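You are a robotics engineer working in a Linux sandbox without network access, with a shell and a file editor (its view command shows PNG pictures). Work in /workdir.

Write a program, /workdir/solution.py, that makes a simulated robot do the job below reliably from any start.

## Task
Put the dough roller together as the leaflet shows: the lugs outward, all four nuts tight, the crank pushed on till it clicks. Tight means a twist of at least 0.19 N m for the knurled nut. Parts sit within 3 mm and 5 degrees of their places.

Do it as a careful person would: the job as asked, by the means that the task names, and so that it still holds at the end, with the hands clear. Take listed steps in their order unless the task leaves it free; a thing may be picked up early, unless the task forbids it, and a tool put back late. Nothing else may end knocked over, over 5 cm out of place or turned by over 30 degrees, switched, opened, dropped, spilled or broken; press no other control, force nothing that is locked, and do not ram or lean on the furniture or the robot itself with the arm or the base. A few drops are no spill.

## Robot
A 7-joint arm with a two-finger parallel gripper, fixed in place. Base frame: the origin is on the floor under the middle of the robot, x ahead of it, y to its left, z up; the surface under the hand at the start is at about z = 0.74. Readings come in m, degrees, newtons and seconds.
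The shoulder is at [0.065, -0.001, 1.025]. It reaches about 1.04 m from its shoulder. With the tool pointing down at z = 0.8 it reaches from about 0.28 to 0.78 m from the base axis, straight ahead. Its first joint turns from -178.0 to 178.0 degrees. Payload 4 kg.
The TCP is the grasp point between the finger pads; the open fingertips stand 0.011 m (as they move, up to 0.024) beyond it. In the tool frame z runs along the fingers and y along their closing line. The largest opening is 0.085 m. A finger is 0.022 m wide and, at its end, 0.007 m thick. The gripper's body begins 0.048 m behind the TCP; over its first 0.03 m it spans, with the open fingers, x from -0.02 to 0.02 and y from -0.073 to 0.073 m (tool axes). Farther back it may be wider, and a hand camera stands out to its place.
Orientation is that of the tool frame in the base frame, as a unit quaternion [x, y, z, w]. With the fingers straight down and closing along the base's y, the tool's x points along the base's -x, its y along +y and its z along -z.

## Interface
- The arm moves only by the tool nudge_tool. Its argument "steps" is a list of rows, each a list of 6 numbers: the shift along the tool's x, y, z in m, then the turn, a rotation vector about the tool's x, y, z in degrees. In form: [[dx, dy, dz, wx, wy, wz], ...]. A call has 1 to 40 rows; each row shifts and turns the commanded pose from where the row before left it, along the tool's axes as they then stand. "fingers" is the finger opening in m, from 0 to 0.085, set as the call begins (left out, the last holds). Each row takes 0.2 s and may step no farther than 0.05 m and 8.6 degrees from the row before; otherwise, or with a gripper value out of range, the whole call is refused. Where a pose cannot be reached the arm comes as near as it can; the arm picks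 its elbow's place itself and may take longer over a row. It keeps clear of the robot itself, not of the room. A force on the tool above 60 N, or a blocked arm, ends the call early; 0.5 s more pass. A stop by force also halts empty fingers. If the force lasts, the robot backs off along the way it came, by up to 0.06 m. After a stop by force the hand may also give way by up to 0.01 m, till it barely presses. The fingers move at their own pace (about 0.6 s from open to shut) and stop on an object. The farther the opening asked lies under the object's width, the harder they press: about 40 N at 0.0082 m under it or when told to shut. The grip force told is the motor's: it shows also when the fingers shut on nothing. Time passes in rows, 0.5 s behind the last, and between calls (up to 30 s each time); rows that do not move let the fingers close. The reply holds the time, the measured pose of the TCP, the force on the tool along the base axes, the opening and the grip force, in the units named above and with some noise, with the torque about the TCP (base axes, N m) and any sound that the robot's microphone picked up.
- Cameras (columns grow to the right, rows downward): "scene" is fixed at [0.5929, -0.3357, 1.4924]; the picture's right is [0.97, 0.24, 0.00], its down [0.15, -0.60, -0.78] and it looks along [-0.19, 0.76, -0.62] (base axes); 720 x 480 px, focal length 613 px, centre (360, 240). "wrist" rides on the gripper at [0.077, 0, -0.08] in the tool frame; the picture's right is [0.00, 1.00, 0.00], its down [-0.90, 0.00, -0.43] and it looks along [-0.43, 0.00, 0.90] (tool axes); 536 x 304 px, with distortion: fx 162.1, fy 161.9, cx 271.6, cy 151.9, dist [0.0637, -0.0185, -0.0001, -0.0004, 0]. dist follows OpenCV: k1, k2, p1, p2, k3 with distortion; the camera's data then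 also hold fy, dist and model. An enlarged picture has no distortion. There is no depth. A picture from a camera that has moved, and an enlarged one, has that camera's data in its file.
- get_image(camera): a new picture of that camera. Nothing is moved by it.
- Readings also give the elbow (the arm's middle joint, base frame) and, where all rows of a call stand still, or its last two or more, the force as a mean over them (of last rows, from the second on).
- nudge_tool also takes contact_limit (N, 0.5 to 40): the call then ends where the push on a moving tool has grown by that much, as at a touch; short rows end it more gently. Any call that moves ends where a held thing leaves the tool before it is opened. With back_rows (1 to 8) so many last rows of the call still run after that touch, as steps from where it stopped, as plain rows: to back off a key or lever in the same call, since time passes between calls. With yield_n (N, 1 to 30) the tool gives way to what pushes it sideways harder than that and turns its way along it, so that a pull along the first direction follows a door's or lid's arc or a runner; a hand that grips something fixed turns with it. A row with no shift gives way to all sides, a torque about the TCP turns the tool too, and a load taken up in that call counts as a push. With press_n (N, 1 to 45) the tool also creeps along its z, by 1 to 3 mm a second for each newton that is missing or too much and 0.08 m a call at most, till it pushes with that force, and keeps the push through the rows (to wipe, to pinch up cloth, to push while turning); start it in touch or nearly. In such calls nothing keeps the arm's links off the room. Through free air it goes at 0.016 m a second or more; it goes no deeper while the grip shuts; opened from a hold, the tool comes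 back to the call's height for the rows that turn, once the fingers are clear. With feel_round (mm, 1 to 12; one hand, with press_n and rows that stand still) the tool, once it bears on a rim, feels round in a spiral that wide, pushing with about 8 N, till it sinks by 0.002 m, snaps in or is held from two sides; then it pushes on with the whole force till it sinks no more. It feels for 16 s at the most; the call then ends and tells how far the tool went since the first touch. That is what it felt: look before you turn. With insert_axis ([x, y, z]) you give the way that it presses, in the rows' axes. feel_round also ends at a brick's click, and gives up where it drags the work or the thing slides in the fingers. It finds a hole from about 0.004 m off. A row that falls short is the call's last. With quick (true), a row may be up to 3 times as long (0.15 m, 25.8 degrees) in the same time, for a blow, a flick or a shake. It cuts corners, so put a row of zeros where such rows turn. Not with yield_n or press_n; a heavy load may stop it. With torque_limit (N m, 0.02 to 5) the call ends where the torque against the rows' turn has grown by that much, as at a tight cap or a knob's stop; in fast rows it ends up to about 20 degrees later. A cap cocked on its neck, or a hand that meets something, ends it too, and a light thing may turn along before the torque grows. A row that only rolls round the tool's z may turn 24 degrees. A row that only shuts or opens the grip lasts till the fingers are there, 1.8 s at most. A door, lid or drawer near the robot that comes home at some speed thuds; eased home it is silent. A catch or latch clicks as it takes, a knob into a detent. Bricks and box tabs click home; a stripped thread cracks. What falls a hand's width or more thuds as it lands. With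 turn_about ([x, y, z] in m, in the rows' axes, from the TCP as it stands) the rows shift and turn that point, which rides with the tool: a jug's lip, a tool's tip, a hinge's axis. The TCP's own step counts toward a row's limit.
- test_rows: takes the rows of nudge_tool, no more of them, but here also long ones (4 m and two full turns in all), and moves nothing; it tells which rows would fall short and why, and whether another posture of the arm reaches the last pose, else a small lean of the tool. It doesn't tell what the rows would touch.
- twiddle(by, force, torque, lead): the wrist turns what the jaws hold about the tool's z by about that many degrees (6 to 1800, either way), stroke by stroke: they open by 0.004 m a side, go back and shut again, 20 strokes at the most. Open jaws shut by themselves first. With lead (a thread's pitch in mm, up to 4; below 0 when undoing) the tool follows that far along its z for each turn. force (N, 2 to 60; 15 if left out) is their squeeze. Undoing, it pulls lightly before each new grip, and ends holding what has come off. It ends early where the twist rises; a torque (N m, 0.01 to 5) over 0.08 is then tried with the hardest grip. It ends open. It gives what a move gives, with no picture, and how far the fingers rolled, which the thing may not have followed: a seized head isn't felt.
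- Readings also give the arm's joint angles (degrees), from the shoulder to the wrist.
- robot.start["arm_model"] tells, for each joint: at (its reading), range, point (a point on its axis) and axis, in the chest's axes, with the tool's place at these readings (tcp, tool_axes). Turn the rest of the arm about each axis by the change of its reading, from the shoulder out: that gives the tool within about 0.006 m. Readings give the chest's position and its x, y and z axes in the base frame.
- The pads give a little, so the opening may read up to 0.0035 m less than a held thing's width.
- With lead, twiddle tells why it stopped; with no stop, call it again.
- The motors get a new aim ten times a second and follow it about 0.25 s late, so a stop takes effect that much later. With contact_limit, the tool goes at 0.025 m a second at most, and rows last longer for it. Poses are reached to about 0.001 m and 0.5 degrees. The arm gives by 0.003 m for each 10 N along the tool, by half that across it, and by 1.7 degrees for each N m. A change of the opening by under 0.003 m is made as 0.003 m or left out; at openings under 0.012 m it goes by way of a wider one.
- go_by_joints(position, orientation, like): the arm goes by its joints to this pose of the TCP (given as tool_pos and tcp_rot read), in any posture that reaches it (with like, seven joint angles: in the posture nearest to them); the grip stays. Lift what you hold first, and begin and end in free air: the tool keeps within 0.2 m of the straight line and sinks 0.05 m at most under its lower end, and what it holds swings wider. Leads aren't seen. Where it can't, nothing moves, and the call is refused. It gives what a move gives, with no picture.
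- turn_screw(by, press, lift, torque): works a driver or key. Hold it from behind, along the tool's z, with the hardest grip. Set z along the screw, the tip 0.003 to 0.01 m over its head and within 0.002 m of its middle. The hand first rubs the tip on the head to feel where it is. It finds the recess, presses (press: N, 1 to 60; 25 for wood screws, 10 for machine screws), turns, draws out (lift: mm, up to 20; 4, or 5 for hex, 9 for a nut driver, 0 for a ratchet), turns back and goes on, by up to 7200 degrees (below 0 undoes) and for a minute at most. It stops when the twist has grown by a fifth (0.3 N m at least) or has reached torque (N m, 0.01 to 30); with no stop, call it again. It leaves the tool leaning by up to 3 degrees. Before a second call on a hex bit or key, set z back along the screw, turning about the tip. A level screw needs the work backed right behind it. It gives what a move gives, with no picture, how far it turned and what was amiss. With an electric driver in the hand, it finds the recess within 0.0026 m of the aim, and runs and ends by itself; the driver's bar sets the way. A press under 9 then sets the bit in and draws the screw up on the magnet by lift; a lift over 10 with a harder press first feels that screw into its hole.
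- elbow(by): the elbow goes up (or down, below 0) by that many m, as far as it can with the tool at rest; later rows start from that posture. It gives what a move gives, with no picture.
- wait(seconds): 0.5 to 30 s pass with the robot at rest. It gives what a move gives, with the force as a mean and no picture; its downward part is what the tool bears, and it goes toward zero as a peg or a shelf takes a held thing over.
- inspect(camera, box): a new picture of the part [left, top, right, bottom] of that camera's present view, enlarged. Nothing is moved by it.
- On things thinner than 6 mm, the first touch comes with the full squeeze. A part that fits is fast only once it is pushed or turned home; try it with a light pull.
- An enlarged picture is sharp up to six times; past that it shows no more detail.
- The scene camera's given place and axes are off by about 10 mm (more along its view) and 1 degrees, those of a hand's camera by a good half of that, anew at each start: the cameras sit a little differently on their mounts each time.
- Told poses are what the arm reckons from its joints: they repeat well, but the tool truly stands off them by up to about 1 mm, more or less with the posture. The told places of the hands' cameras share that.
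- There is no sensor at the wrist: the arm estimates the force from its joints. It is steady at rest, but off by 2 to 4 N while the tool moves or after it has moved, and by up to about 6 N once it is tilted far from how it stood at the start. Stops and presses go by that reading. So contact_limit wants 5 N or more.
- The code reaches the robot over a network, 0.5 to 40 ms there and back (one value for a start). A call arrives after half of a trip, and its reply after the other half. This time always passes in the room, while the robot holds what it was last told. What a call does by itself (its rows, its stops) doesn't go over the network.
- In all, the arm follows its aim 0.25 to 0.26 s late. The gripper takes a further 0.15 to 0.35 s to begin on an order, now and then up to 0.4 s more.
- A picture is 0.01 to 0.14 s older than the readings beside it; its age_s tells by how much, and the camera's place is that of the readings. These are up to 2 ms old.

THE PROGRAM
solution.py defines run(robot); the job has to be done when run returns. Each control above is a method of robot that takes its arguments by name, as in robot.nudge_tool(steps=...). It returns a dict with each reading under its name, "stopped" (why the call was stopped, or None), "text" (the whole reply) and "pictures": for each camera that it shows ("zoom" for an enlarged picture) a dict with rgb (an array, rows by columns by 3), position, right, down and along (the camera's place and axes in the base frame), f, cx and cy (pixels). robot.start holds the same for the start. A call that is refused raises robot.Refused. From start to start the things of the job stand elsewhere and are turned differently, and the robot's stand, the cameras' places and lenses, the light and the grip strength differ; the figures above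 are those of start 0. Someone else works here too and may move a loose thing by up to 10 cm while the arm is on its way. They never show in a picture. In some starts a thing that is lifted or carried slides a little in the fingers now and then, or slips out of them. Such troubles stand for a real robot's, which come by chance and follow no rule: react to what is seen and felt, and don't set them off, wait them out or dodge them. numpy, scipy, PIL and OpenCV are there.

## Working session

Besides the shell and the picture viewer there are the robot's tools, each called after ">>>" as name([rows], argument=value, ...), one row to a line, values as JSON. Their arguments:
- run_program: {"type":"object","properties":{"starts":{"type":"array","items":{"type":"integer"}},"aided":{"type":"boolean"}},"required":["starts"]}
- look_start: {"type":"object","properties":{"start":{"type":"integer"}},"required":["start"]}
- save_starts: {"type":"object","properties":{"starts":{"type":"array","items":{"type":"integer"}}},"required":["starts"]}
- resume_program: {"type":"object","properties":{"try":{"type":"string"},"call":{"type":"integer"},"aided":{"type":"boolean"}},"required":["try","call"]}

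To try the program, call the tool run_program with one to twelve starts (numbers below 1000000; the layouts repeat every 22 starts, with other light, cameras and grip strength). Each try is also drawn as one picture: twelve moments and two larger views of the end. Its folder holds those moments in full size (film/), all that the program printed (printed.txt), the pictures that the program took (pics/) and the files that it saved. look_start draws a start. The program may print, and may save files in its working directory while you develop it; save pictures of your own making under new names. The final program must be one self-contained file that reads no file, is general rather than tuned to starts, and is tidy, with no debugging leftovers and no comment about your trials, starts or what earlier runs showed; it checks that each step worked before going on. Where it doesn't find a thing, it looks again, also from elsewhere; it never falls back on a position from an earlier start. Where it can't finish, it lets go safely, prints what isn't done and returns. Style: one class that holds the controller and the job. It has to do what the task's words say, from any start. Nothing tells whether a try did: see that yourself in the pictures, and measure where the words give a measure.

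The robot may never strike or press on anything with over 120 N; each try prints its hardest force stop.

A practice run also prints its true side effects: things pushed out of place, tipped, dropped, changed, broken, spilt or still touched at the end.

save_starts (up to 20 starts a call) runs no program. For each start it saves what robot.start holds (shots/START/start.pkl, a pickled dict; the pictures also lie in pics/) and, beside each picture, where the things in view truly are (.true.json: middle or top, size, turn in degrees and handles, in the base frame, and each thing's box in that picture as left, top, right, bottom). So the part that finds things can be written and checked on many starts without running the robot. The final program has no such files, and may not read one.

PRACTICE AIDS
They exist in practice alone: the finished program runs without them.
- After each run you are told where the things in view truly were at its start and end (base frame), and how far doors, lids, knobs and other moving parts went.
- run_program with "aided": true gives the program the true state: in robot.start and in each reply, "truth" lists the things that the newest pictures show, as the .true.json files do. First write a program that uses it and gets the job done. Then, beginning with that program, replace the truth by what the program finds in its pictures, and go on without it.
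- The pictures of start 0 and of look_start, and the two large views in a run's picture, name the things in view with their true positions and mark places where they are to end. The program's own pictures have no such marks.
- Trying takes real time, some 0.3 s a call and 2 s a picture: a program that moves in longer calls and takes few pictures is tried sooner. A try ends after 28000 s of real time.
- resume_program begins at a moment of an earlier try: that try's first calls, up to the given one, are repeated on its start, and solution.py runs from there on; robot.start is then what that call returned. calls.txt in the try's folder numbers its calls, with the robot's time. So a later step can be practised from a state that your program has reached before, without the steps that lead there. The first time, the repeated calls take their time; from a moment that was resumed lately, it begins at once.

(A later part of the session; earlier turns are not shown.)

>>> run_program(starts=[0,3,4,5,6,7], aided=true)

```text
start 0: the program ran to its end; ended at 1861 s after 593 calls; force stops 0; side effects: roller crank is still touched; picture: runs/013_start0/film.png
truly, at the start (base frame, m): brass bush middle [0.563, 0.406, 0.75], turned 95.0 degrees; brass bush middle [0.557, 0.205, 0.75], turned 8.0 degrees; spacer block middle [0.369, 0.274, 0.763], turned -120.0 degrees; spacer block middle [0.744, 0.236, 0.763], turned -78.0 degrees; pressure block middle [0.545, 0.551, 0.75], turned -15.0 degrees; pressure block middle [0.622, 0.45, 0.75], turned 163.0 degrees; driving roller middle [0.141, 0.631, 0.774], turned -135.0 degrees; idle roller middle [0.192, 0.708, 0.774], turned -135.0 degrees; bearing bridge middle [0.035, 0.529, 0.746], turned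 -127.0 degrees; bearing bridge middle [0.26, 0.752, 0.746], turned -173.0 degrees; knurled nut middle [0.232, 0.379, 0.748], turned 83.0 degrees; knurled nut middle [0.149, 0.52, 0.748], turned 146.0 degrees; knurled nut middle [0.316, 0.332, 0.748], turned 157.0 degrees; knurled nut middle [0.208, 0.481, 0.748], turned 118.0 degrees; crank middle [0.693, 0.392, 0.752], turned 45.0 degrees; roller cradle middle [0.159, 0.675, 0.758], turned -45.0 degrees
truly, at the end (base frame, m): brass bush middle [0.457, 0.377, 0.82], turned -45.0 degrees; spacer block middle [0.307, 0.528, 0.853], turned 135.0 degrees; spacer block middle [0.457, 0.377, 0.853], turned -45.0 degrees; pressure block middle [0.457, 0.377, 0.886], turned -45.0 degrees; pressure block middle [0.307, 0.528, 0.886], turned 135.0 degrees; driving roller middle [0.397, 0.438, 0.829], turned 45.0 degrees; idle roller middle [0.382, 0.452, 0.875], turned -135.0 degrees; bearing bridge middle [0.313, 0.522, 0.902], turned 135.0 degrees; bearing bridge middle [0.451, 0.384, 0.902], turned 135.0 degrees; knurled nut middle [0.43, 0.363, 0.916], turned 36.0 degrees; knurled nut middle [0.334, 0.542, 0.916], turned 100.0 degrees; knurled nut middle [0.293, 0.501, 0.916], turned 74.0 degrees; crank middle [0.531, 0.35, 0.828], turned 45.0 degrees
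-0.3, 0.57, -0.26] op 0.0237 | 
X pull t 1836.2 pos [124.13, -0.1, 107.07] yaw -90.1 lean 3.73 F [8.8, 2.2, 6.3] T [-0.27, 0.57, -0.25] op 0.0237 | 
X pull t 1837.5 pos [124.2, -0.02, 107.17] yaw -89.9 lean 3.98 F [6.2, 3.3, 3.9] T [-0.13, 0.46, -0.22] op 0.0237 | 
X pull t 1838.8 pos [124.2, -0.02, 107.17] yaw -89.9 lean 4.13 F [5.3, 4.2, 3.8] T [-0.11, 0.51, -0.24] op 0.0237 | 
X pull t 1840.1 pos [124.27, 0.05, 107.17] yaw -89.9 lean 4.24 F [3.6, 3.3, 4.9] T [-0.18, 0.58, -0.28] op 0.0237 | 
X pull t 1841.4 pos [124.27, 0.05, 107.17] yaw -89.9 lean 4.34 F [1.2, 3.5, 4.7] T [-0.09, 0.65, -0.19] op 0.0237 | 
X pull t 1842.7 pos [124.41, 0.05, 107.17] yaw -89.8 lean 4.34 F [-0.3, 3.0, 4.9] T [-0.1, 0.64, -0.21] op 0.0237 | 
X pull t 1844.0 pos [124.49, 0.12, 107.17] yaw -89.8 lean 4.49 F [-1.3, 4.0, 4.8] T [-0.12, 0.67, -0.23] op 0.0237 | 
X pull t 1845.4 pos [127.17, 0.26, 107.38] yaw -89.8 lean 4.6 F [-1.1, 1.2, 3.7] T [-0.03, 0.51, -0.19] op 0.0237 | 
X pull t 1846.7 pos [127.17, 0.26, 107.38] yaw -89.8 lean 4.6 F [-2.1, 1.6, 3.4] T [-0.01, 0.54, -0.21] op 0.0237 | 
X pull t 1848.0 pos [127.31, 0.26, 107.48] yaw -89.8 lean 4.75 F [-4.5, 1.8, 3.6] T [0.01, 0.54, -0.26] op 0.0237 | 
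X pull t 1849.3 pos [127.46, 0.26, 107.48] yaw -89.7 lean 4.85 F [-6.2, 1.1, 3.5] T [0.01, 0.55, -0.27] op 0.0237 | 
X pull t 1850.6 pos [127.6, 0.26, 107.48] yaw -89.7 lean 4.96 F [-7.6, 0.4, 3.8] T [0.01, 0.57, -0.27] op 0.0237 | 
X pull t 1852.0 pos [127.81, 0.33, 107.48] yaw -89.6 lean 5.11 F [-8.5, 1.3, 3.7] T [0.05, 0.58, -0.26] op 0.0237 | 
X pull t 1853.3 pos [127.67, 0.33, 107.38] yaw -89.5 lean 5.17 F [-9.8, 0.8, 4.0] T [0.05, 0.67, -0.25] op 0.0237 | 
X pull t 1854.6 pos [127.88, 0.4, 107.38] yaw -89.3 lean 5.28 F [-11.7, -0.1, 3.9] T [0.06, 0.64, -0.24] op 0.0237 | 
X pull t 1855.9 pos [128.09, 0.33, 107.38] yaw -89.4 lean 5.37 F [-13.5, 1.8, 3.6] T [0.1, 0.66, -0.21] op 0.0237 | 
X pull t 1857.2 pos [128.16, 0.26, 107.38] yaw -89.2 lean 5.53 F [-15.1, 0.9, 3.6] T [0.15, 0.69, -0.21] op 0.0241 | 
X pull t 1858.5 pos [128.23, 0.33, 107.38] yaw -89.1 lean 5.68 F [-16.8, 0.2, 3.7] T [0.15, 0.71, -0.21] op 0.0241 | 
X pull t 1859.8 pos [128.73, 0.4, 107.28] yaw -89.1 lean 5.68 F [-17.5, 1.0, 3.6] T [0.2, 0.67, -0.2] op 0.0241 | 
X pull t 1861.2 pos [130.71, 0.26, 106.98] yaw -89.0 lean 5.68 F [-18.0, 1.1, 2.5] T [0.04, 0.68, -0.15] op 0.0241 | 
X   truth crank [178.0, 33.0, 88.2] 45.0 90
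X   truth driving roller [21.0, 0.5, 89.1] 45.0 90
[593|134] END wall 2081 cpu 60

start 3: the program ran to its end; ended at 1982 s after 624 calls; force stops 0; side effects: roller crank is still touched; picture: runs/013_start3/film.png
truly, at the start (base frame, m): brass bush middle [0.422, 0.318, 0.75], turned 38.0 degrees; brass bush middle [0.418, 0.141, 0.75], turned -135.0 degrees; spacer block middle [0.292, 0.304, 0.763], turned 100.0 degrees; spacer block middle [0.491, 0.121, 0.763], turned 23.0 degrees; pressure block middle [0.473, 0.55, 0.75], turned -86.0 degrees; pressure block middle [0.555, 0.443, 0.75], turned 70.0 degrees; driving roller middle [0.052, 0.652, 0.774], turned -129.0 degrees; idle roller middle [0.094, 0.734, 0.774], turned -129.0 degrees; bearing bridge middle [-0.053, 0.563, 0.746], turned -73.0 degrees; bearing bridge middle [0.278, 0.64, 0.746], turned 112.0 degrees; knurled nut middle [0.081, 0.384, 0.748], turned -124.0 degrees; knurled nut middle [0.283, 0.215, 0.748], turned -49.0 degrees; knurled nut middle [0.427, 0.243, 0.748], turned 85.0 degrees; knurled nut middle [0.369, 0.258, 0.748], turned -99.0 degrees; crank middle [0.565, 0.313, 0.752], turned 33.0 degrees
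truly, at the end (base frame, m): brass bush middle [0.387, 0.377, 0.82], turned -45.0 degrees; spacer block middle [0.387, 0.377, 0.853], turned -45.0 degrees; pressure block middle [0.386, 0.377, 0.886], turned -45.0 degrees; pressure block middle [0.236, 0.528, 0.886], turned 135.0 degrees; driving roller middle [0.326, 0.438, 0.829], turned 45.0 degrees; idle roller middle [0.312, 0.453, 0.875], turned -135.0 degrees; bearing bridge middle [0.38, 0.384, 0.902], turned -45.0 degrees; bearing bridge middle [0.242, 0.522, 0.902], turned 135.0 degrees; knurled nut middle [0.263, 0.542, 0.916], turned -166.0 degrees; knurled nut middle [0.359, 0.363, 0.916], turned 70.0 degrees; knurled nut middle [0.222, 0.501, 0.916], turned -100.0 degrees; crank middle [0.46, 0.35, 0.828], turned 45.0 degrees
73, 0.73, 108.27] yaw -90.4 lean 14.68 F [7.4, -1.6, -1.4] T [0.46, -0.16, -0.28] op 0.0236 | 
X pull t 1957.8 pos [126.8, 0.8, 108.27] yaw -90.4 lean 14.89 F [6.0, -2.1, -1.2] T [0.47, -0.1, -0.29] op 0.0236 | 
X pull t 1959.2 pos [126.87, 0.73, 108.27] yaw -90.4 lean 14.93 F [4.9, -1.4, -1.4] T [0.53, -0.09, -0.31] op 0.0236 | 
X pull t 1960.5 pos [127.43, 0.45, 108.47] yaw -90.3 lean 15.25 F [0.4, -0.5, -0.9] T [0.58, 0.03, -0.31] op 0.0236 | 
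X pull t 1961.8 pos [128.35, 0.24, 108.07] yaw -90.2 lean 15.26 F [0.1, -0.6, 1.3] T [0.61, -0.01, -0.29] op 0.0236 | 
X pull t 1963.2 pos [129.48, -0.05, 108.28] yaw -90.3 lean 15.21 F [-1.4, -0.8, -0.0] T [0.5, 0.13, -0.29] op 0.0236 | 
X pull t 1964.5 pos [129.55, -0.12, 108.28] yaw -90.2 lean 15.36 F [-2.8, -0.2, -0.1] T [0.53, 0.11, -0.28] op 0.0236 | 
X pull t 1965.8 pos [129.63, -0.05, 108.18] yaw -90.2 lean 15.47 F [-4.4, -0.4, -0.2] T [0.54, 0.15, -0.26] op 0.0236 | 
X pull t 1967.2 pos [129.77, -0.05, 108.18] yaw -90.1 lean 15.58 F [-5.7, 0.3, -0.2] T [0.55, 0.15, -0.27] op 0.0236 | 
X pull t 1968.5 pos [129.91, -0.05, 108.18] yaw -90.0 lean 15.73 F [-8.5, 0.6, -0.3] T [0.6, 0.19, -0.25] op 0.0236 | 
X pull t 1969.8 pos [130.05, -0.05, 108.18] yaw -89.8 lean 15.83 F [-9.8, -0.1, -0.0] T [0.63, 0.21, -0.24] op 0.0236 | 
X pull t 1971.2 pos [130.19, -0.05, 108.28] yaw -89.7 lean 15.94 F [-11.1, 0.9, -0.2] T [0.65, 0.22, -0.25] op 0.0236 | 
X pull t 1972.5 pos [130.4, -0.26, 108.18] yaw -89.7 lean 16.05 F [-12.5, 0.2, -0.0] T [0.66, 0.26, -0.25] op 0.0236 | 
X pull t 1973.9 pos [130.54, -0.41, 108.18] yaw -89.7 lean 16.19 F [-13.5, 1.1, -0.1] T [0.69, 0.28, -0.24] op 0.0236 | 
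X pull t 1975.2 pos [130.83, -0.41, 108.18] yaw -89.5 lean 16.19 F [-16.0, 1.2, -0.1] T [0.74, 0.3, -0.22] op 0.0236 | 
X pull t 1976.5 pos [131.04, -0.34, 108.18] yaw -89.4 lean 16.41 F [-17.6, 0.5, 0.2] T [0.75, 0.31, -0.2] op 0.0236 | 
X pull t 1977.9 pos [131.46, -0.34, 108.18] yaw -89.4 lean 16.45 F [-18.4, 1.3, -0.0] T [0.78, 0.31, -0.21] op 0.0236 | 
X pull t 1979.2 pos [133.37, -0.55, 108.48] yaw -89.4 lean 16.41 F [-17.9, -0.0, 1.4] T [0.71, 0.11, -0.23] op 0.0239 | 
X pull t 1980.5 pos [134.22, -0.41, 108.48] yaw -89.4 lean 16.45 F [-18.0, 0.7, 0.9] T [0.77, 0.11, -0.17] op 0.0239 | 
X pull t 1981.9 pos [136.2, -0.42, 108.58] yaw -89.4 lean 16.41 F [-18.5, 0.6, 1.9] T [0.65, 0.05, -0.18] op 0.0239 | 
X   truth crank [178.5, 33.0, 88.7] 45.0 90
X   truth driving roller [21.5, 0.7, 89.6] 45.0 90
[624|146] END wall 2205 cpu 78

start 4: the program ran to its end; ended at 1880 s after 652 calls; force stops 1, the hardest at 60 N; side effects: roller crank is still touched; picture: runs/013_start4/film.png
truly, at the start (base frame, m): brass bush middle [0.621, 0.091, 0.75], turned 142.0 degrees; brass bush middle [0.768, 0.23, 0.75], turned -87.0 degrees; spacer block middle [0.415, 0.128, 0.763], turned -116.0 degrees; spacer block middle [0.589, 0.494, 0.763], turned 109.0 degrees; pressure block middle [0.214, 0.308, 0.75], turned -32.0 degrees; pressure block middle [0.658, 0.232, 0.75], turned 58.0 degrees; driving roller middle [0.175, 0.662, 0.774], turned -126.0 degrees; idle roller middle [0.213, 0.746, 0.774], turned -126.0 degrees; bearing bridge middle [0.001, 0.656, 0.746], turned 57.0 degrees; bearing bridge middle [0.109, 0.481, 0.746], turned 40.0 degrees; knurled nut middle [0.328, 0.181, 0.748], turned 141.0 degrees; knurled nut middle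 [0.17, 0.488, 0.748], turned 114.0 degrees; knurled nut middle [0.365, 0.248, 0.748], turned 155.0 degrees; knurled nut middle [0.618, 0.307, 0.748], turned -68.0 degrees; crank middle [0.547, 0.386, 0.752], turned 44.0 degrees
truly, at the end (base frame, m): brass bush middle [0.422, 0.342, 0.82], turned -45.0 degrees; spacer block middle [0.422, 0.342, 0.853], turned -45.0 degrees; pressure block middle [0.422, 0.342, 0.886], turned -45.0 degrees; driving roller middle [0.361, 0.402, 0.829], turned 45.0 degrees; idle roller middle [0.346, 0.417, 0.875], turned -135.0 degrees; bearing bridge middle [0.278, 0.485, 0.902], turned -45.0 degrees; bearing bridge middle [0.415, 0.348, 0.902], turned -45.0 degrees; knurled nut middle [0.257, 0.465, 0.916], turned 134.0 degrees; knurled nut middle [0.299, 0.506, 0.916], turned 69.0 degrees; knurled nut middle [0.395, 0.328, 0.916], turned -85.0 degrees; crank middle [0.509, 0.3, 0.831], turned 44.0 degrees
129.56, 0.37, 107.36] yaw -90.0 lean 15.65 F [-3.6, -1.4, 0.9] T [-0.03, -0.18, -0.15] op 0.0236 | stops so far: 1, the hardest at 60 N
X pull t 1864.4 pos [129.7, 0.37, 107.36] yaw -89.9 lean 15.72 F [-5.5, 0.7, 0.0] T [0.02, -0.17, -0.18] op 0.0236 | stops so far: 1, the hardest at 60 N
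X pull t 1865.7 pos [129.77, 0.3, 107.26] yaw -90.0 lean 15.84 F [-7.4, 0.1, 0.5] T [0.02, -0.17, -0.2] op 0.0236 | stops so far: 1, the hardest at 60 N
X pull t 1867.0 pos [129.98, 0.37, 107.26] yaw -89.8 lean 15.89 F [-8.9, 0.2, -1.1] T [0.05, -0.14, -0.2] op 0.0236 | stops so far: 1, the hardest at 60 N
X pull t 1868.3 pos [130.12, 0.37, 107.26] yaw -89.8 lean 16.04 F [-10.6, -0.1, -0.9] T [0.08, -0.11, -0.21] op 0.0236 | stops so far: 1, the hardest at 60 N
X pull t 1869.6 pos [130.05, 0.16, 107.46] yaw -89.7 lean 16.05 F [-11.7, 0.9, -1.2] T [0.1, -0.11, -0.19] op 0.0236 | stops so far: 1, the hardest at 60 N
X pull t 1870.9 pos [130.2, 0.16, 107.46] yaw -89.6 lean 16.26 F [-13.2, 0.7, -1.0] T [0.12, -0.09, -0.19] op 0.0236 | stops so far: 1, the hardest at 60 N
X pull t 1872.2 pos [130.34, 0.16, 107.46] yaw -89.6 lean 16.26 F [-14.9, 0.3, -1.0] T [0.15, -0.06, -0.21] op 0.0236 | stops so far: 1, the hardest at 60 N
X pull t 1873.5 pos [130.55, 0.09, 107.46] yaw -89.5 lean 16.42 F [-16.0, 1.3, -1.2] T [0.16, -0.05, -0.21] op 0.0236 | stops so far: 1, the hardest at 60 N
X pull t 1874.8 pos [130.69, 0.09, 107.56] yaw -89.4 lean 16.53 F [-17.5, 1.1, -1.1] T [0.18, -0.04, -0.2] op 0.0236 | stops so far: 1, the hardest at 60 N
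X pull t 1876.2 pos [130.76, 0.16, 107.56] yaw -89.2 lean 16.63 F [-19.2, 0.8, -1.0] T [0.2, -0.02, -0.18] op 0.0236 | stops so far: 1, the hardest at 60 N
[648|155]    . nudge_tool 4 {} t 1877.5 F [-0.1, -0.3, -1.7] T [0.08, -0.02, -0.14] op 0.0236 37.7 j [29.0, 40.0, -1.0, 89.0, -18.0, 56.0, -64.0] | heard: pop / stops so far: 1, the hardest at 60 N
X pull t 1877.5 pos [147.17, -0.04, 107.45] yaw -89.9 lean 15.53 F [0.1, -0.3, -1.7] T [0.08, -0.02, -0.14] op 0.0236 | heard: pop / stops so far: 1, the hardest at 60 N
X pull t 1878.8 pos [148.58, 0.25, 107.25] yaw -89.9 lean 15.53 F [0.7, 0.1, -1.0] T [-0.04, 0.16, -0.14] op 0.0236 | stops so far: 1, the hardest at 60 N
X pull t 1880.1 pos [149.85, 0.54, 108.15] yaw -89.9 lean 15.53 F [0.8, -1.5, -0.3] T [0.25, -0.16, -0.25] op 0.0236 | stops so far: 1, the hardest at 60 N
X   truth crank [196.6, 33.2, 90.8] 44.0 88
X   truth driving roller [20.0, -0.2, 88.8] 45.0 90
[652|157] END wall 1968 cpu 66

start 5: the program crashed; ended at 406 s after 229 calls; force stops 0; side effects: none; picture: runs/013_start5/film.png
truly, at the start (base frame, m): brass bush middle [0.416, 0.086, 0.75], turned -177.0 degrees; brass bush middle [0.545, -0.133, 0.75], turned -3.0 degrees; spacer block middle [0.726, -0.255, 0.763], turned 2.0 degrees; spacer block middle [0.482, -0.214, 0.763], turned -155.0 degrees; pressure block middle [0.663, -0.152, 0.75], turned -144.0 degrees; pressure block middle [0.459, 0.006, 0.75], turned 150.0 degrees; driving roller middle [0.584, 0.38, 0.774], turned 158.0 degrees; idle roller middle [0.675, 0.364, 0.774], turned 158.0 degrees; bearing bridge middle [0.598, 0.207, 0.746], turned 66.0 degrees; bearing bridge middle [0.406, 0.45, 0.746], turned -139.0 degrees; knurled nut middle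 [0.475, 0.399, 0.748], turned -83.0 degrees; knurled nut middle [0.474, -0.074, 0.748], turned -52.0 degrees; knurled nut middle [0.409, 0.327, 0.748], turned -85.0 degrees; knurled nut middle [0.641, -0.25, 0.748], turned 109.0 degrees; crank middle [0.772, -0.087, 0.752], turned -24.0 degrees
truly, at the end (base frame, m): brass bush middle [0.59, -0.056, 0.82], turned -90.0 degrees; spacer block middle [0.59, -0.056, 0.853], turned -90.0 degrees; spacer block middle [0.59, 0.156, 0.853], turned 90.0 degrees; pressure block middle [0.663, -0.152, 0.75], turned -144.0 degrees; pressure block middle [0.459, 0.006, 0.75], turned 150.0 degrees; driving roller middle [0.59, 0.03, 0.829], turned 0.0 degrees; idle roller middle [0.59, 0.05, 0.875], turned -180.0 degrees; bearing bridge middle [0.598, 0.207, 0.746], turned 66.0 degrees; bearing bridge middle [0.406, 0.45, 0.746], turned -139.0 degrees; knurled nut middle [0.475, 0.399, 0.748], turned -83.0 degrees; knurled nut middle [0.474, -0.074, 0.748], turned -52.0 degrees; knurled nut middle [0.409, 0.327, 0.748], turned -85.0 degrees; knurled nut middle [0.641, -0.25, 0.748], turned 109.0 degrees; crank middle [0.772, -0.087, 0.752], turned -24.0 degrees; roller cradle middle [0.633, 0.381, 0.758], turned -112.0 degrees; leaflet middle [0.881, 0.333, 0.873], turned -92.0 degrees
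e [0.72, 0.72] [-313.9, 85.3, 33.9] yaw -22.0 tilt 0.1 err [-0.0, 0.1, -0.8] yaw -112.0 vs 158.0 tilt 90
[211| 64] sight_held share 0.65 0.65 303 moved [-0.2, 0.1, 0.4] -0.1 0.4s [-277.2, 27.9, 313.1] yaw -21.7 tilt 0.4 err [0.0, 0.3, -0.6] yaw -111.7 vs 157.0 tilt 90
[214| 65] sight_held share 0.59 0.59 307 moved [-0.0, 0.1, 0.1] -0.3 0.3s [-0.2, 0.3, 168.4] yaw 0.2 tilt 0.3 err [0.1, 0.4, -0.3] yaw -89.8 vs -180.0 tilt 90
[214| 65] sight_frame share 0.74 215 x [-0.15, 0.15, 0.01, -0.2, -0.09, -0.31]
[219| 65] settled [-0.4, 0.02, -0.16] 0.08 lean 6>-87 j4 86 j7 84
[219| 65] short 31.84 off [-0.4, 0.02, 31.84] F [-2.6, 0.8, -3.0]
[220| 65]    . nudge_tool 9 {'contact_limit': 6.0} t 398.3 F [1.5, 1.5, -1.2] T [0.15, 0.32, 0.12] op 0.044 37.8 j [6.0, 34.0, 1.0, 89.0, 0.0, 51.0, 84.0] | stopped in row 9: touch
[220| 65] short -0.36 off [-0.29, -0.44, -0.36] F [-1.5, 1.5, -1.2]
[221| 66] sight_held share 0.59 0.59 288 moved [-0.0, 0.1, -0.4] -0.2 0.4s [-0.6, -0.2, 135.8] yaw -0.2 tilt 0.4 err [-0.4, -0.2, -0.9] yaw -90.2 vs -180.0 tilt 90
[221| 66] sight_frame share 0.74 207 x [-0.01, 0.15, -0.02, -0.19, -0.28, -0.31]
[225| 66] bedded off [-0.12, -0.01, 0.11]
[229| 67] sight_frame share 0.81 344 x [-0.08, 0.11, 0.26, -0.39, -0.19, -0.01]
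[229| 67] sight_seated idle roller [np.float32(0.67), np.float32(0.66), np.float32(0.64), np.float32(0.45), np.float32(0.43), np.float32(0.45), np.float32(0.45), np.float32(0.45)] ([-0.58, -0.05, 0.0], 0.86, 'err [-0.2, 0.8, 0.3] yaw -89.9 vs -180.0 tilt 90')
[229| 67] == fitted idle roller clock 405.9
[229| 67] choose pressure block None 8.1s
[229| 67] END wall 286 cpu 38
Traceback (most recent call last):
  File "solution.py", line 1668, in run
    try: _run(_Spy(robot))
         ~~~~^^^^^^^^^^^^^
  File "solution.py", line 1556, in run
    DoughRollerJob(robot).run()
    ~~~~~~~~~~~~~~~~~~~~~~~~~^^
  File "solution.py", line 1551, in run
    self.fit(kind, pose, entry)
    ~~~~~~~~^^^^^^^^^^^^^^^^^^^
  File "solution.py", line 1603, in g
    r=f(self,*a,**k)
  File "solution.py", line 1534, in fit
    self.take(kind, seat)
    ~~~~~~~~~^^^^^^^^^^^^
  File "solution.py", line 1415, in take
    raise LookupError(f"no {kind} was found that can be taken")
LookupError: no pressure block was found that can be taken

start 6: the program crashed; ended at 1830 s after 692 calls; force stops 0; side effects: none; picture: runs/013_start6/film.png
truly, at the start (base frame, m): brass bush middle [0.144, -0.35, 0.75], turned 144.0 degrees; brass bush middle [0.104, -0.769, 0.75], turned 15.0 degrees; spacer block middle [0.37, -0.62, 0.763], turned 142.0 degrees; spacer block middle [0.067, -0.632, 0.763], turned -43.0 degrees; pressure block middle [-0.033, -0.488, 0.75], turned -20.0 degrees; pressure block middle [0.081, -0.508, 0.75], turned -155.0 degrees; driving roller middle [0.514, -0.2, 0.774], turned 131.0 degrees; idle roller middle [0.587, -0.256, 0.774], turned 131.0 degrees; bearing bridge middle [0.508, -0.016, 0.746], turned -62.0 degrees; bearing bridge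 middle [0.503, -0.438, 0.746], turned 129.0 degrees; knurled nut middle [0.464, -0.126, 0.748], turned -147.0 degrees; knurled nut middle [0.317, -0.163, 0.748], turned 86.0 degrees; knurled nut middle [0.142, -0.587, 0.748], turned -179.0 degrees; knurled nut middle [0.335, -0.216, 0.748], turned -128.0 degrees; crank middle [0.349, -0.728, 0.752], turned -38.0 degrees
truly, at the end (base frame, m): brass bush middle [0.236, -0.528, 0.82], turned -135.0 degrees; spacer block middle [0.236, -0.527, 0.853], turned -135.0 degrees; spacer block middle [0.386, -0.377, 0.853], turned 45.0 degrees; pressure block middle [0.386, -0.378, 0.886], turned 45.0 degrees; pressure block middle [0.237, -0.527, 0.886], turned -135.0 degrees; driving roller middle [0.298, -0.466, 0.829], turned -45.0 degrees; idle roller middle [0.311, -0.453, 0.875], turned 135.0 degrees; bearing bridge middle [0.381, -0.384, 0.902], turned -135.0 degrees; bearing bridge middle [0.243, -0.521, 0.902], turned 45.0 degrees; knurled nut middle [0.359, -0.363, 0.916], turned 154.0 degrees; knurled nut middle [0.263, -0.542, 0.916], turned 13.0 degrees; knurled nut middle [0.222, -0.501, 0.916], turned 155.0 degrees; knurled nut middle [0.4, -0.404, 0.916], turned -153.0 degrees; crank middle [0.327, -0.489, 0.864], turned -145.0 degrees
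6|203] identify ('driving roller', 'idle roller') [101.0, -277.0, 15.0] [0.33, 0.31] -> None 0.9s
[646|203] scan changed False missing ['crank'] 2
[651|205] identify ('driving roller', 'idle roller') [-660.0, 97.0, 15.0] [0.34, 0.37] -> None 0.9s
[651|205] scan changed False missing ['crank'] 2
[656|207] identify ('spacer',) [10.0, 210.0, 15.0] [0.28] -> None 0.2s
[657|208] identify ('nut',) [33.0, 217.0, 15.0] [0.13] -> None 0.1s
[657|208] scan changed False missing ['crank'] 2
[662|210] identify ('spacer',) [-251.0, 184.0, 15.0] [0.3] -> None 0.2s
[663|211] identify ('spacer',) [-82.0, 217.0, 15.0] [0.19] -> None 0.2s
[664|212] identify ('nut',) [-40.0, 380.0, 15.0] [0.3] -> None 0.1s
[665|213] identify ('nut',) [-44.0, 221.0, 15.0] [0.2] -> None 0.1s
[665|213] scan changed False missing ['crank'] 2
[669|214] scan changed True missing ['crank'] 1
[674|216] identify ('driving roller', 'idle roller') [-361.0, 206.0, 15.0] [0.35, 0.36] -> None 0.9s
[675|217] identify ('spacer',) [-53.0, 217.0, 15.0] [0.29] -> None 0.2s
[675|217] scan changed False missing ['crank'] 1
[680|219] identify ('spacer',) [15.0, 230.0, 15.0] [0.25] -> None 0.2s
[680|219] scan changed False missing ['crank'] 1
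[686|221] identify ('driving roller', 'idle roller') [-678.0, 124.0, 15.0] [0.28, 0.28] -> None 0.9s
[687|222] identify ('driving roller', 'idle roller') [-677.0, -9.0, 15.0] [0.28, 0.29] -> None 1.1s
[688|223] identify ('spacer',) [-675.0, -122.0, 15.0] [0.32] -> None 0.3s
[688|223] scan changed False missing ['crank'] 1
[692|224] scan changed False missing ['crank'] 1
[692|224] choose crank None 0.0s
[692|224] END wall 1628 cpu 97
Traceback (most recent call last):
  File "solution.py", line 1668, in run
    try: _run(_Spy(robot))
         ~~~~^^^^^^^^^^^^^
  File "solution.py", line 1556, in run
    DoughRollerJob(robot).run()
    ~~~~~~~~~~~~~~~~~~~~~~~~~^^
  File "solution.py", line 1551, in run
    self.fit(kind, pose, entry)
    ~~~~~~~~^^^^^^^^^^^^^^^^^^^
  File "solution.py", line 1603, in g
    r=f(self,*a,**k)
  File "solution.py", line 1534, in fit
    self.take(kind, seat)
    ~~~~~~~~~^^^^^^^^^^^^
  File "solution.py", line 1415, in take
    raise LookupError(f"no {kind} was found that can be taken")
LookupError: no crank was found that can be taken

start 7: the program ran to its end; ended at 1806 s after 615 calls; force stops 0; side effects: roller crank is still touched; picture: runs/013_start7/film.png
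truly, at the start (base frame, m): brass bush middle [0.394, -0.589, 0.75], turned -128.0 degrees; brass bush middle [0.349, -0.7, 0.75], turned 14.0 degrees; spacer block middle [0.321, -0.288, 0.763], turned 175.0 degrees; spacer block middle [0.603, -0.366, 0.763], turned 18.0 degrees; pressure block middle [0.701, -0.37, 0.75], turned 131.0 degrees; pressure block middle [0.619, -0.427, 0.75], turned 173.0 degrees; driving roller middle [0.423, 0.074, 0.774], turned 172.0 degrees; idle roller middle [0.515, 0.08, 0.774], turned 172.0 degrees; bearing bridge middle [0.26, -0.222, 0.746], turned -2.0 degrees; bearing bridge middle [0.325, -0.028, 0.746], turned 19.0 degrees; knurled nut middle [0.529, -0.084, 0.748], turned -81.0 degrees; knurled nut middle [0.395, -0.418, 0.748], turned -158.0 degrees; knurled nut middle [0.382, -0.303, 0.748], turned -90.0 degrees; knurled nut middle [0.315, -0.419, 0.748], turned 164.0 degrees; crank middle [0.506, -0.566, 0.752], turned 37.0 degrees; roller cradle middle [0.47, 0.086, 0.758], turned -98.0 degrees
truly, at the end (base frame, m): brass bush middle [0.49, -0.356, 0.82], turned -90.0 degrees; spacer block middle [0.49, -0.356, 0.853], turned -90.0 degrees; pressure block middle [0.49, -0.356, 0.886], turned -90.0 degrees; driving roller middle [0.49, -0.271, 0.829], turned 0.0 degrees; idle roller middle [0.49, -0.251, 0.875], turned 180.0 degrees; bearing bridge middle [0.49, -0.152, 0.902], turned -90.0 degrees; bearing bridge middle [0.49, -0.347, 0.902], turned 90.0 degrees; knurled nut middle [0.519, -0.153, 0.916], turned -160.0 degrees; knurled nut middle [0.461, -0.347, 0.916], turned -27.0 degrees; knurled nut middle [0.461, -0.153, 0.916], turned 176.0 degrees; crank middle [0.523, -0.448, 0.828], turned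 0.0 degrees
61, -0.01, 108.84] yaw -90.1 lean 4.87 F [4.1, -0.3, 2.3] T [-0.2, 0.02, 0.01] op 0.0241 | 
X pull t 1783.7 pos [124.61, 0.19, 108.74] yaw -90.0 lean 5.03 F [2.3, -1.1, 3.3] T [-0.21, 0.07, -0.01] op 0.0241 | 
X pull t 1785.0 pos [124.91, 0.49, 108.84] yaw -90.0 lean 5.2 F [-0.1, -1.7, 4.3] T [-0.1, 0.03, 0.03] op 0.0241 | 
X pull t 1786.3 pos [125.01, 0.59, 108.84] yaw -90.0 lean 5.28 F [-1.2, -1.7, 4.6] T [-0.08, 0.03, 0.03] op 0.0241 | 
X pull t 1787.6 pos [125.21, 0.59, 108.74] yaw -89.8 lean 5.52 F [-3.1, -2.8, 5.2] T [-0.05, 0.04, 0.03] op 0.0241 | 
X pull t 1788.9 pos [126.41, 0.58, 108.44] yaw -89.8 lean 5.44 F [-3.6, -2.4, 5.2] T [-0.04, 0.03, 0.03] op 0.0241 | 
X pull t 1790.2 pos [128.61, 0.48, 108.44] yaw -89.8 lean 5.61 F [-2.9, -3.3, 5.5] T [0.17, 0.0, -0.01] op 0.0234 | 
X pull t 1791.5 pos [128.61, 0.48, 108.44] yaw -89.8 lean 5.6 F [-3.8, -3.2, 5.6] T [0.16, 0.0, -0.02] op 0.0234 | 
X pull t 1792.8 pos [128.61, 0.58, 108.44] yaw -89.8 lean 5.85 F [-5.6, -4.0, 6.1] T [0.17, 0.0, -0.04] op 0.0234 | 
X pull t 1794.1 pos [128.71, 0.58, 108.44] yaw -89.9 lean 6.01 F [-8.5, -4.5, 6.6] T [0.22, 0.01, -0.07] op 0.0234 | 
X pull t 1795.4 pos [128.81, 0.68, 108.34] yaw -89.9 lean 6.19 F [-10.6, -5.6, 7.4] T [0.25, 0.01, -0.07] op 0.0234 | 
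X pull t 1796.7 pos [128.81, 0.68, 108.34] yaw -89.7 lean 6.19 F [-11.7, -5.2, 7.5] T [0.28, 0.02, -0.08] op 0.0234 | 
X pull t 1798.0 pos [128.91, 0.78, 108.34] yaw -89.7 lean 6.44 F [-13.9, -6.4, 8.1] T [0.33, 0.04, -0.09] op 0.0234 | 
X pull t 1799.3 pos [129.01, 0.88, 108.34] yaw -89.7 lean 6.76 F [-17.1, -7.1, 8.7] T [0.29, 0.02, -0.12] op 0.0234 | 
[609|138]    . nudge_tool 4 {} t 1800.6 F [0.4, -0.6, 0.0] T [0.06, 0.09, -0.02] op 0.0234 38.0 j [-44.0, 50.0, 1.0, 66.0, -5.0, 68.0, -43.0] | heard: pop
X pull t 1800.6 pos [143.71, -0.13, 106.54] yaw -90.0 lean 5.44 F [0.6, 0.4, 0.0] T [0.06, 0.09, -0.02] op 0.0234 | heard: pop
X pull t 1801.9 pos [145.01, 0.26, 106.34] yaw -90.0 lean 5.44 F [0.9, 0.6, 0.2] T [0.16, 0.23, 0.08] op 0.0234 | 
X pull t 1803.2 pos [146.71, 0.06, 106.54] yaw -90.0 lean 5.44 F [0.5, -0.3, -0.5] T [0.03, 0.06, -0.04] op 0.0234 | 
X pull t 1804.5 pos [147.81, 0.36, 106.24] yaw -90.0 lean 5.44 F [-0.4, 0.0, -0.5] T [-0.02, 0.04, 0.07] op 0.0234 | 
X pull t 1805.8 pos [149.41, 0.36, 106.24] yaw -90.0 lean 5.44 F [-0.1, -0.1, -0.0] T [-0.08, 0.01, 0.03] op 0.0234 | 
X   truth crank [198.2, 32.9, 88.2] 0.0 88
X   truth driving roller [21.1, 0.1, 89.1] 0.0 90
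[615|140] END wall 1838 cpu 78
```

```bash
cd /workdir; ls runs | tail -6
```

```text
013_start0
013_start3
013_start4
013_start5
013_start6
013_start7
```

```bash
cd /workdir
for s in 0 7; do grep -E '^X (start|slid|push|keys)|^X   truth (crank|driv)' runs/013_start$s/printed.txt | sed -e 's/ yaw.*F / F /' -e 's/ T .*|/ |/' | cut -c1-330 | head -34; done
```

```text
X start t 1767.9 pos [154.4, 0.19, 106.69] F [1.3, 2.8, 1.0] | 
X   truth crank [193.6, 33.0, 89.2] 45.0 89
X keys ['stopped', 'text', 'clock', 'tool_pos', 'tcp_rot', 'wrist_force', 'torque', 'opening', 'grip_force', 'joint angles', 'elbow', "joints allow a turn about the tool's z of", 'chest position', 'chest axes', 'truth', 'pictures']
X slid t 1769.0 pos [143.72, 0.26, 106.68] F [1.8, 1.6, -0.2] | 
X push t 1770.3 pos [143.01, 0.54, 106.68] F [3.3, 0.5, -0.1] | 
X push t 1771.6 pos [141.17, 0.12, 106.78] F [1.2, 2.2, -0.9] | 
X push t 1773.0 pos [141.31, 0.12, 106.78] F [1.5, 2.2, -0.8] | 
X push t 1774.3 pos [140.18, -0.02, 106.78] F [0.4, 2.4, -0.8] | 
X push t 1775.6 pos [139.26, 0.33, 106.68] F [0.3, 1.8, 0.1] | 
X push t 1776.9 pos [137.71, 0.19, 106.68] F [0.8, 2.5, 0.3] | 
X push t 1778.2 pos [136.93, 0.26, 106.68] F [1.3, 2.7, 0.6] | 
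X push t 1779.5 pos [136.01, 0.19, 106.68] F [2.3, 2.5, 1.0] | 
X push t 1780.8 pos [134.88, -0.1, 106.98] F [3.5, 3.7, 1.4] | heard: snap
X push t 1782.2 pos [134.95, -0.17, 106.98] F [3.7, 3.6, 1.8] | 
X push t 1783.5 pos [134.81, -0.17, 106.98] F [5.4, 2.8, 2.8] | 
X push t 1784.8 pos [134.74, -0.1, 106.98] F [6.6, 2.0, 3.1] | 
X push t 1786.1 pos [134.74, -0.1, 106.98] F [7.3, 2.6, 3.2] | 
X push t 1787.4 pos [134.74, -0.1, 106.98] F [7.8, 2.8, 2.9] | 
X push t 1788.7 pos [134.74, -0.1, 106.98] F [9.2, 3.5, 3.0] | 
X push t 1790.0 pos [134.74, -0.1, 106.98] F [10.4, 2.8, 3.1] | 
X push t 1791.4 pos [134.74, -0.1, 106.98] F [11.8, 3.3, 2.7] | 
X push t 1792.7 pos [134.67, -0.17, 106.88] F [13.4, 4.1, 2.6] | 
X push t 1794.0 pos [134.6, -0.24, 106.88] F [14.2, 3.2, 2.9] | 
X push t 1795.3 pos [134.6, -0.24, 106.88] F [15.5, 3.9, 2.6] | 
X push t 1796.6 pos [134.53, -0.31, 106.88] F [15.8, 3.7, 2.7] | 
X push t 1797.9 pos [134.46, -0.24, 106.88] F [16.8, 3.0, 2.8] | 
X push t 1799.3 pos [134.46, -0.24, 106.78] F [18.2, 3.5, 2.7] | 
X push t 1800.6 pos [134.39, -0.17, 106.78] F [19.1, 2.7, 2.8] | 
X push t 1801.9 pos [134.24, -0.17, 106.78] F [20.4, 3.3, 2.8] | 
X push t 1803.2 pos [133.89, -0.24, 106.68] F [21.7, 4.0, 2.4] | 
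X push t 1804.5 pos [133.82, -0.31, 106.68] F [21.9, 3.8, 2.5] | 
X push t 1805.8 pos [133.4, -0.31, 106.68] F [22.8, 3.1, 2.9] | 
X push t 1807.2 pos [133.18, -0.24, 106.68] F [23.0, 2.9, 2.8] | 
X push t 1808.5 pos [132.48, -0.38, 106.68] F [24.0, 3.5, 2.6] | 
X start t 1713.5 pos [156.01, 0.25, 106.94] F [0.1, -1.4, 0.6] | 
X   truth crank [195.2, 32.9, 88.2] 0.0 91
X keys ['stopped', 'text', 'clock', 'tool_pos', 'tcp_rot', 'wrist_force', 'torque', 'opening', 'grip_force', 'joint angles', 'elbow', "joints allow a turn about the tool's z of", 'chest position', 'chest axes', 'truth', 'pictures']
X slid t 1714.6 pos [144.41, 0.66, 107.44] F [-0.8, -0.6, -0.1] | 
X push t 1715.9 pos [144.31, -0.24, 107.34] F [0.1, -0.5, 0.6] | 
X push t 1717.2 pos [143.41, 0.37, 107.24] F [-0.1, -0.6, -0.0] | 
X push t 1718.5 pos [141.91, -0.03, 106.94] F [-0.1, -1.0, 1.8] | 
X push t 1719.8 pos [141.11, 0.47, 107.14] F [0.5, -1.0, 1.4] | 
X push t 1721.2 pos [139.51, 0.27, 107.14] F [-0.3, -1.0, 0.7] | 
X push t 1722.5 pos [139.61, 0.17, 107.14] F [-0.3, -0.9, 0.4] | 
X push t 1723.8 pos [138.21, -0.23, 107.04] F [-0.4, -0.7, 0.3] | 
X push t 1725.1 pos [137.61, 0.47, 107.04] F [0.6, -0.3, -0.3] | 
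X push t 1726.4 pos [136.71, -0.13, 106.94] F [1.3, 0.5, -0.2] | 
X push t 1727.7 pos [135.51, 0.07, 107.24] F [1.6, -0.1, 0.4] | 
X push t 1729.0 pos [134.91, 0.68, 107.24] F [3.1, -0.5, 0.6] | heard: snap
X push t 1730.3 pos [134.91, 0.58, 107.24] F [4.0, 0.2, 0.2] | 
X push t 1731.6 pos [134.81, -0.02, 107.74] F [5.9, 0.4, -0.5] | 
X push t 1732.9 pos [134.71, -0.12, 107.74] F [7.0, 0.7, -0.7] | 
X push t 1734.2 pos [134.71, -0.12, 107.74] F [8.2, 0.4, -1.0] | 
X push t 1735.5 pos [134.71, -0.22, 107.74] F [10.6, 1.5, -1.5] | 
X push t 1736.8 pos [134.61, -0.22, 107.74] F [11.6, 1.1, -1.7] | 
X push t 1738.1 pos [134.61, -0.22, 107.74] F [13.9, 2.4, -2.2] | 
X push t 1739.4 pos [134.61, -0.32, 107.84] F [14.8, 1.9, -2.3] | 
X push t 1740.7 pos [134.51, -0.32, 107.94] F [15.9, 3.4, -2.7] | 
X push t 1742.0 pos [134.51, -0.42, 108.04] F [16.8, 2.9, -2.9] | 
X push t 1743.3 pos [134.41, -0.42, 108.14] F [18.6, 3.6, -3.4] | 
X push t 1744.6 pos [134.31, -0.52, 108.24] F [19.1, 2.7, -2.3] | 
X push t 1745.9 pos [134.11, -0.42, 108.14] F [21.0, 3.7, -3.0] | 
X push t 1747.2 pos [134.11, -0.42, 108.14] F [22.1, 3.2, -3.2] | 
X push t 1748.5 pos [133.91, -0.52, 108.24] F [23.0, 4.8, -3.8] | 
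X push t 1749.8 pos [133.21, -0.62, 108.44] F [23.6, 4.3, -4.0] | 
X push t 1751.1 pos [131.91, -0.82, 108.44] F [23.7, 4.5, -3.9] | 
X push t 1752.4 pos [131.31, -0.72, 108.64] F [23.7, 4.4, -3.8] | 
X push t 1753.7 pos [130.61, -0.52, 108.84] F [23.7, 4.5, -3.9] | 
```

```bash
cd /workdir; for s in 0 4; do echo start $s; grep -E '^X creep|^X   truth knurled nut \[-9' runs/013_start$s/printed.txt | sed -e 's/ t .*yaw/ yaw/' -e 's/ lean.*T \[[^,]*,[^,]*,/ Tz/' -e 's/\] op.*//' -e 's/X creep//' | tr '\n' ';' | cut -c1-1500; echo; done; grep -h -E '^(bush|spacer|pressure|bridge|nut|crank|driving|idle|backing)|heard|60 N' runs/013_*/printed.txt | grep -v 'stops so far' | cut -c1-250
```

```text
start 0
 2.0 yaw -40.6 Tz 0.0; 2.0 yaw -42.5 Tz 0.01; 2.0 yaw -44.5 Tz -0.02; 2.0 yaw -46.5 Tz -0.03; -2.0 yaw -44.7 Tz -0.06; -2.0 yaw -42.8 Tz -0.05; -2.0 yaw -40.6 Tz -0.05; -2.0 yaw -38.6 Tz -0.03;X   truth knurled nut [-97.1, 29.4, 176.1] 101.0 0; -3.0 yaw -36.2 Tz -0.16; -3.0 yaw -32.7 Tz -0.29; -3.0 yaw -29.7 Tz -0.26; -3.0 yaw -26.6 Tz -0.21; -3.0 yaw -23.7 Tz -0.19; -3.0 yaw -20.8 Tz -0.29; -3.0 yaw -18.2 Tz -0.22; -3.0 yaw -15.1 Tz -0.31;X   truth knurled nut [-97.1, 29.4, 176.1] 102.0 0; 3.0 yaw -17.3 Tz 0.08; 3.0 yaw -19.9 Tz 0.18; 3.0 yaw -22.9 Tz 0.29; 3.0 yaw -26.2 Tz 0.14; 3.0 yaw -29.3 Tz 0.13; 3.0 yaw -32.1 Tz 0.21; 3.0 yaw -35.2 Tz 0.09; 3.0 yaw -38.3 Tz -0.02; 3.0 yaw -41.4 Tz 0.03; 3.0 yaw -44.8 Tz -0.09; 3.0 yaw -47.2 Tz 0.05; 3.0 yaw -50.3 Tz 0.08; 3.0 yaw -53.1 Tz 0.16; 3.0 yaw -56.1 Tz 0.15;X   truth knurled nut [-97.1, 29.4, 176.1] 100.0 0;

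start 4
 2.0 yaw -69.8 Tz -0.11; 2.0 yaw -71.5 Tz -0.11; 2.0 yaw -73.7 Tz -0.04; 2.0 yaw -75.7 Tz -0.19; -2.0 yaw -73.7 Tz -0.09; -2.0 yaw -71.5 Tz -0.03; -2.0 yaw -69.8 Tz -0.1; -2.0 yaw -67.9 Tz -0.09;X   truth knurled nut [-97.5, 28.9, 175.8] 72.0 0; -3.0 yaw -65.2 Tz -0.29; -3.0 yaw -62.1 Tz -0.41; -3.0 yaw -59.0 Tz -0.25; -3.0 yaw -55.9 Tz -0.13; -3.0 yaw -52.7 Tz -0.09; -3.0 yaw -49.9 Tz -0.19; -3.0 yaw -47.1 Tz -0.28; -3.0 yaw -44.4 Tz -0.41;X   truth knurled nut [-97.5, 28.9, 175.8] 74.0 0; 3.0 yaw -46.3 Tz 0.18; 3.0 yaw -49.1 Tz 0.21; 3.0 yaw -52.2 Tz 0.29; 3.0 yaw -55.0 Tz 0.32; 3.0 yaw -58.3 Tz 0.27; 3.0 yaw -61.3 Tz 0.19; 3.0 yaw -64.3 Tz 0.04; 3.0 yaw -67.5 Tz 0.14; 3.0 yaw -70.4 Tz 0.1; 3.0 yaw -73.4 Tz -0.01; 3.0 yaw -76.4 Tz -0.11; 3.0 yaw -79.3 Tz 0.06; 3.0 yaw -82.2 Tz 0.14; 3.0 yaw -85.1 Tz 0.18;X   truth knurled nut [-97.5, 28.9, 175.8] 69.0 0;

[528|130]    . nudge_tool 4 {} t 1780.8 F [5.1, 0.2, 1.4] T [-0.13, 0.57, -0.03] op 0.0237 40.0 j [38.0, 44.0, -0.0, 80.0, -5.0, 57.0, -80.0] | heard: snap
X push t 1780.8 pos [134.88, -0.1, 106.98] yaw -90.1 lean 4.25 F [3.5, 3.7, 1.4] T [-0.13, 0.57, -0.03] op 0.0237 | heard: snap
bush: the bush did not go in
[560|142]    . nudge_tool 4 {} t 1901.6 F [1.7, -4.5, -0.5] T [0.34, 0.07, -0.22] op 0.0239 35.8 j [35.0, 39.0, -2.0, 92.0, -18.0, 53.0, -70.0] | heard: snap
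X push t 1901.6 pos [137.83, 0.22, 107.68] yaw -90.1 lean 15.1 F [4.4, -2.0, -0.5] T [0.34, 0.07, -0.22] op 0.0239 | heard: snap
spacer: the spacer did not go in
pressure block: the fingers did not close on the pressure block as they should
nut: the nut could not be turned (the force on the tool passed its limit at 60 N (the readings are from after the stop); the commanded pose is now the measured one)
backing out: the hand did not get where it was to go (stopped in row 1: the held thing left the tool; the commanded pose is now the measured one)
bridge: the bridge has left the fingers
crank: the crank has left the fingers
[595|175]    . nudge_tool 17 {} t 1721.8 F [-0.3, -0.3, 1.2] T [0.12, -0.1, -0.17] op 0.0 28.8 j [-64.0, 50.0, 1.0, 25.0, 3.0, 109.0, -143.0] | heard: thud / stopped in row 17: the held thing left the tool
crank: the crank has left the fingers
[552|136]    . nudge_tool 4 {} t 1729.0 F [-0.5, -3.1, 0.6] T [-0.26, -0.02, 0.03] op 0.0241 37.5 j [-43.0, 49.0, 1.0, 68.0, -4.0, 66.0, -44.0] | heard: snap
X push t 1729.0 pos [134.91, 0.68, 107.24] yaw -90.0 lean 4.95 F [3.1, -0.5, 0.6] T [-0.26, -0.02, 0.03] op 0.0241 | heard: snap
[609|138]    . nudge_tool 4 {} t 1800.6 F [0.4, -0.6, 0.0] T [0.06, 0.09, -0.02] op 0.0234 38.0 j [-44.0, 50.0, 1.0, 66.0, -5.0, 68.0, -43.0] | heard: pop
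X pull t 1800.6 pos [143.71, -0.13, 106.54] yaw -90.0 lean 5.44 F [0.6, 0.4, 0.0] T [0.06, 0.09, -0.02] op 0.0234 | heard: pop
```

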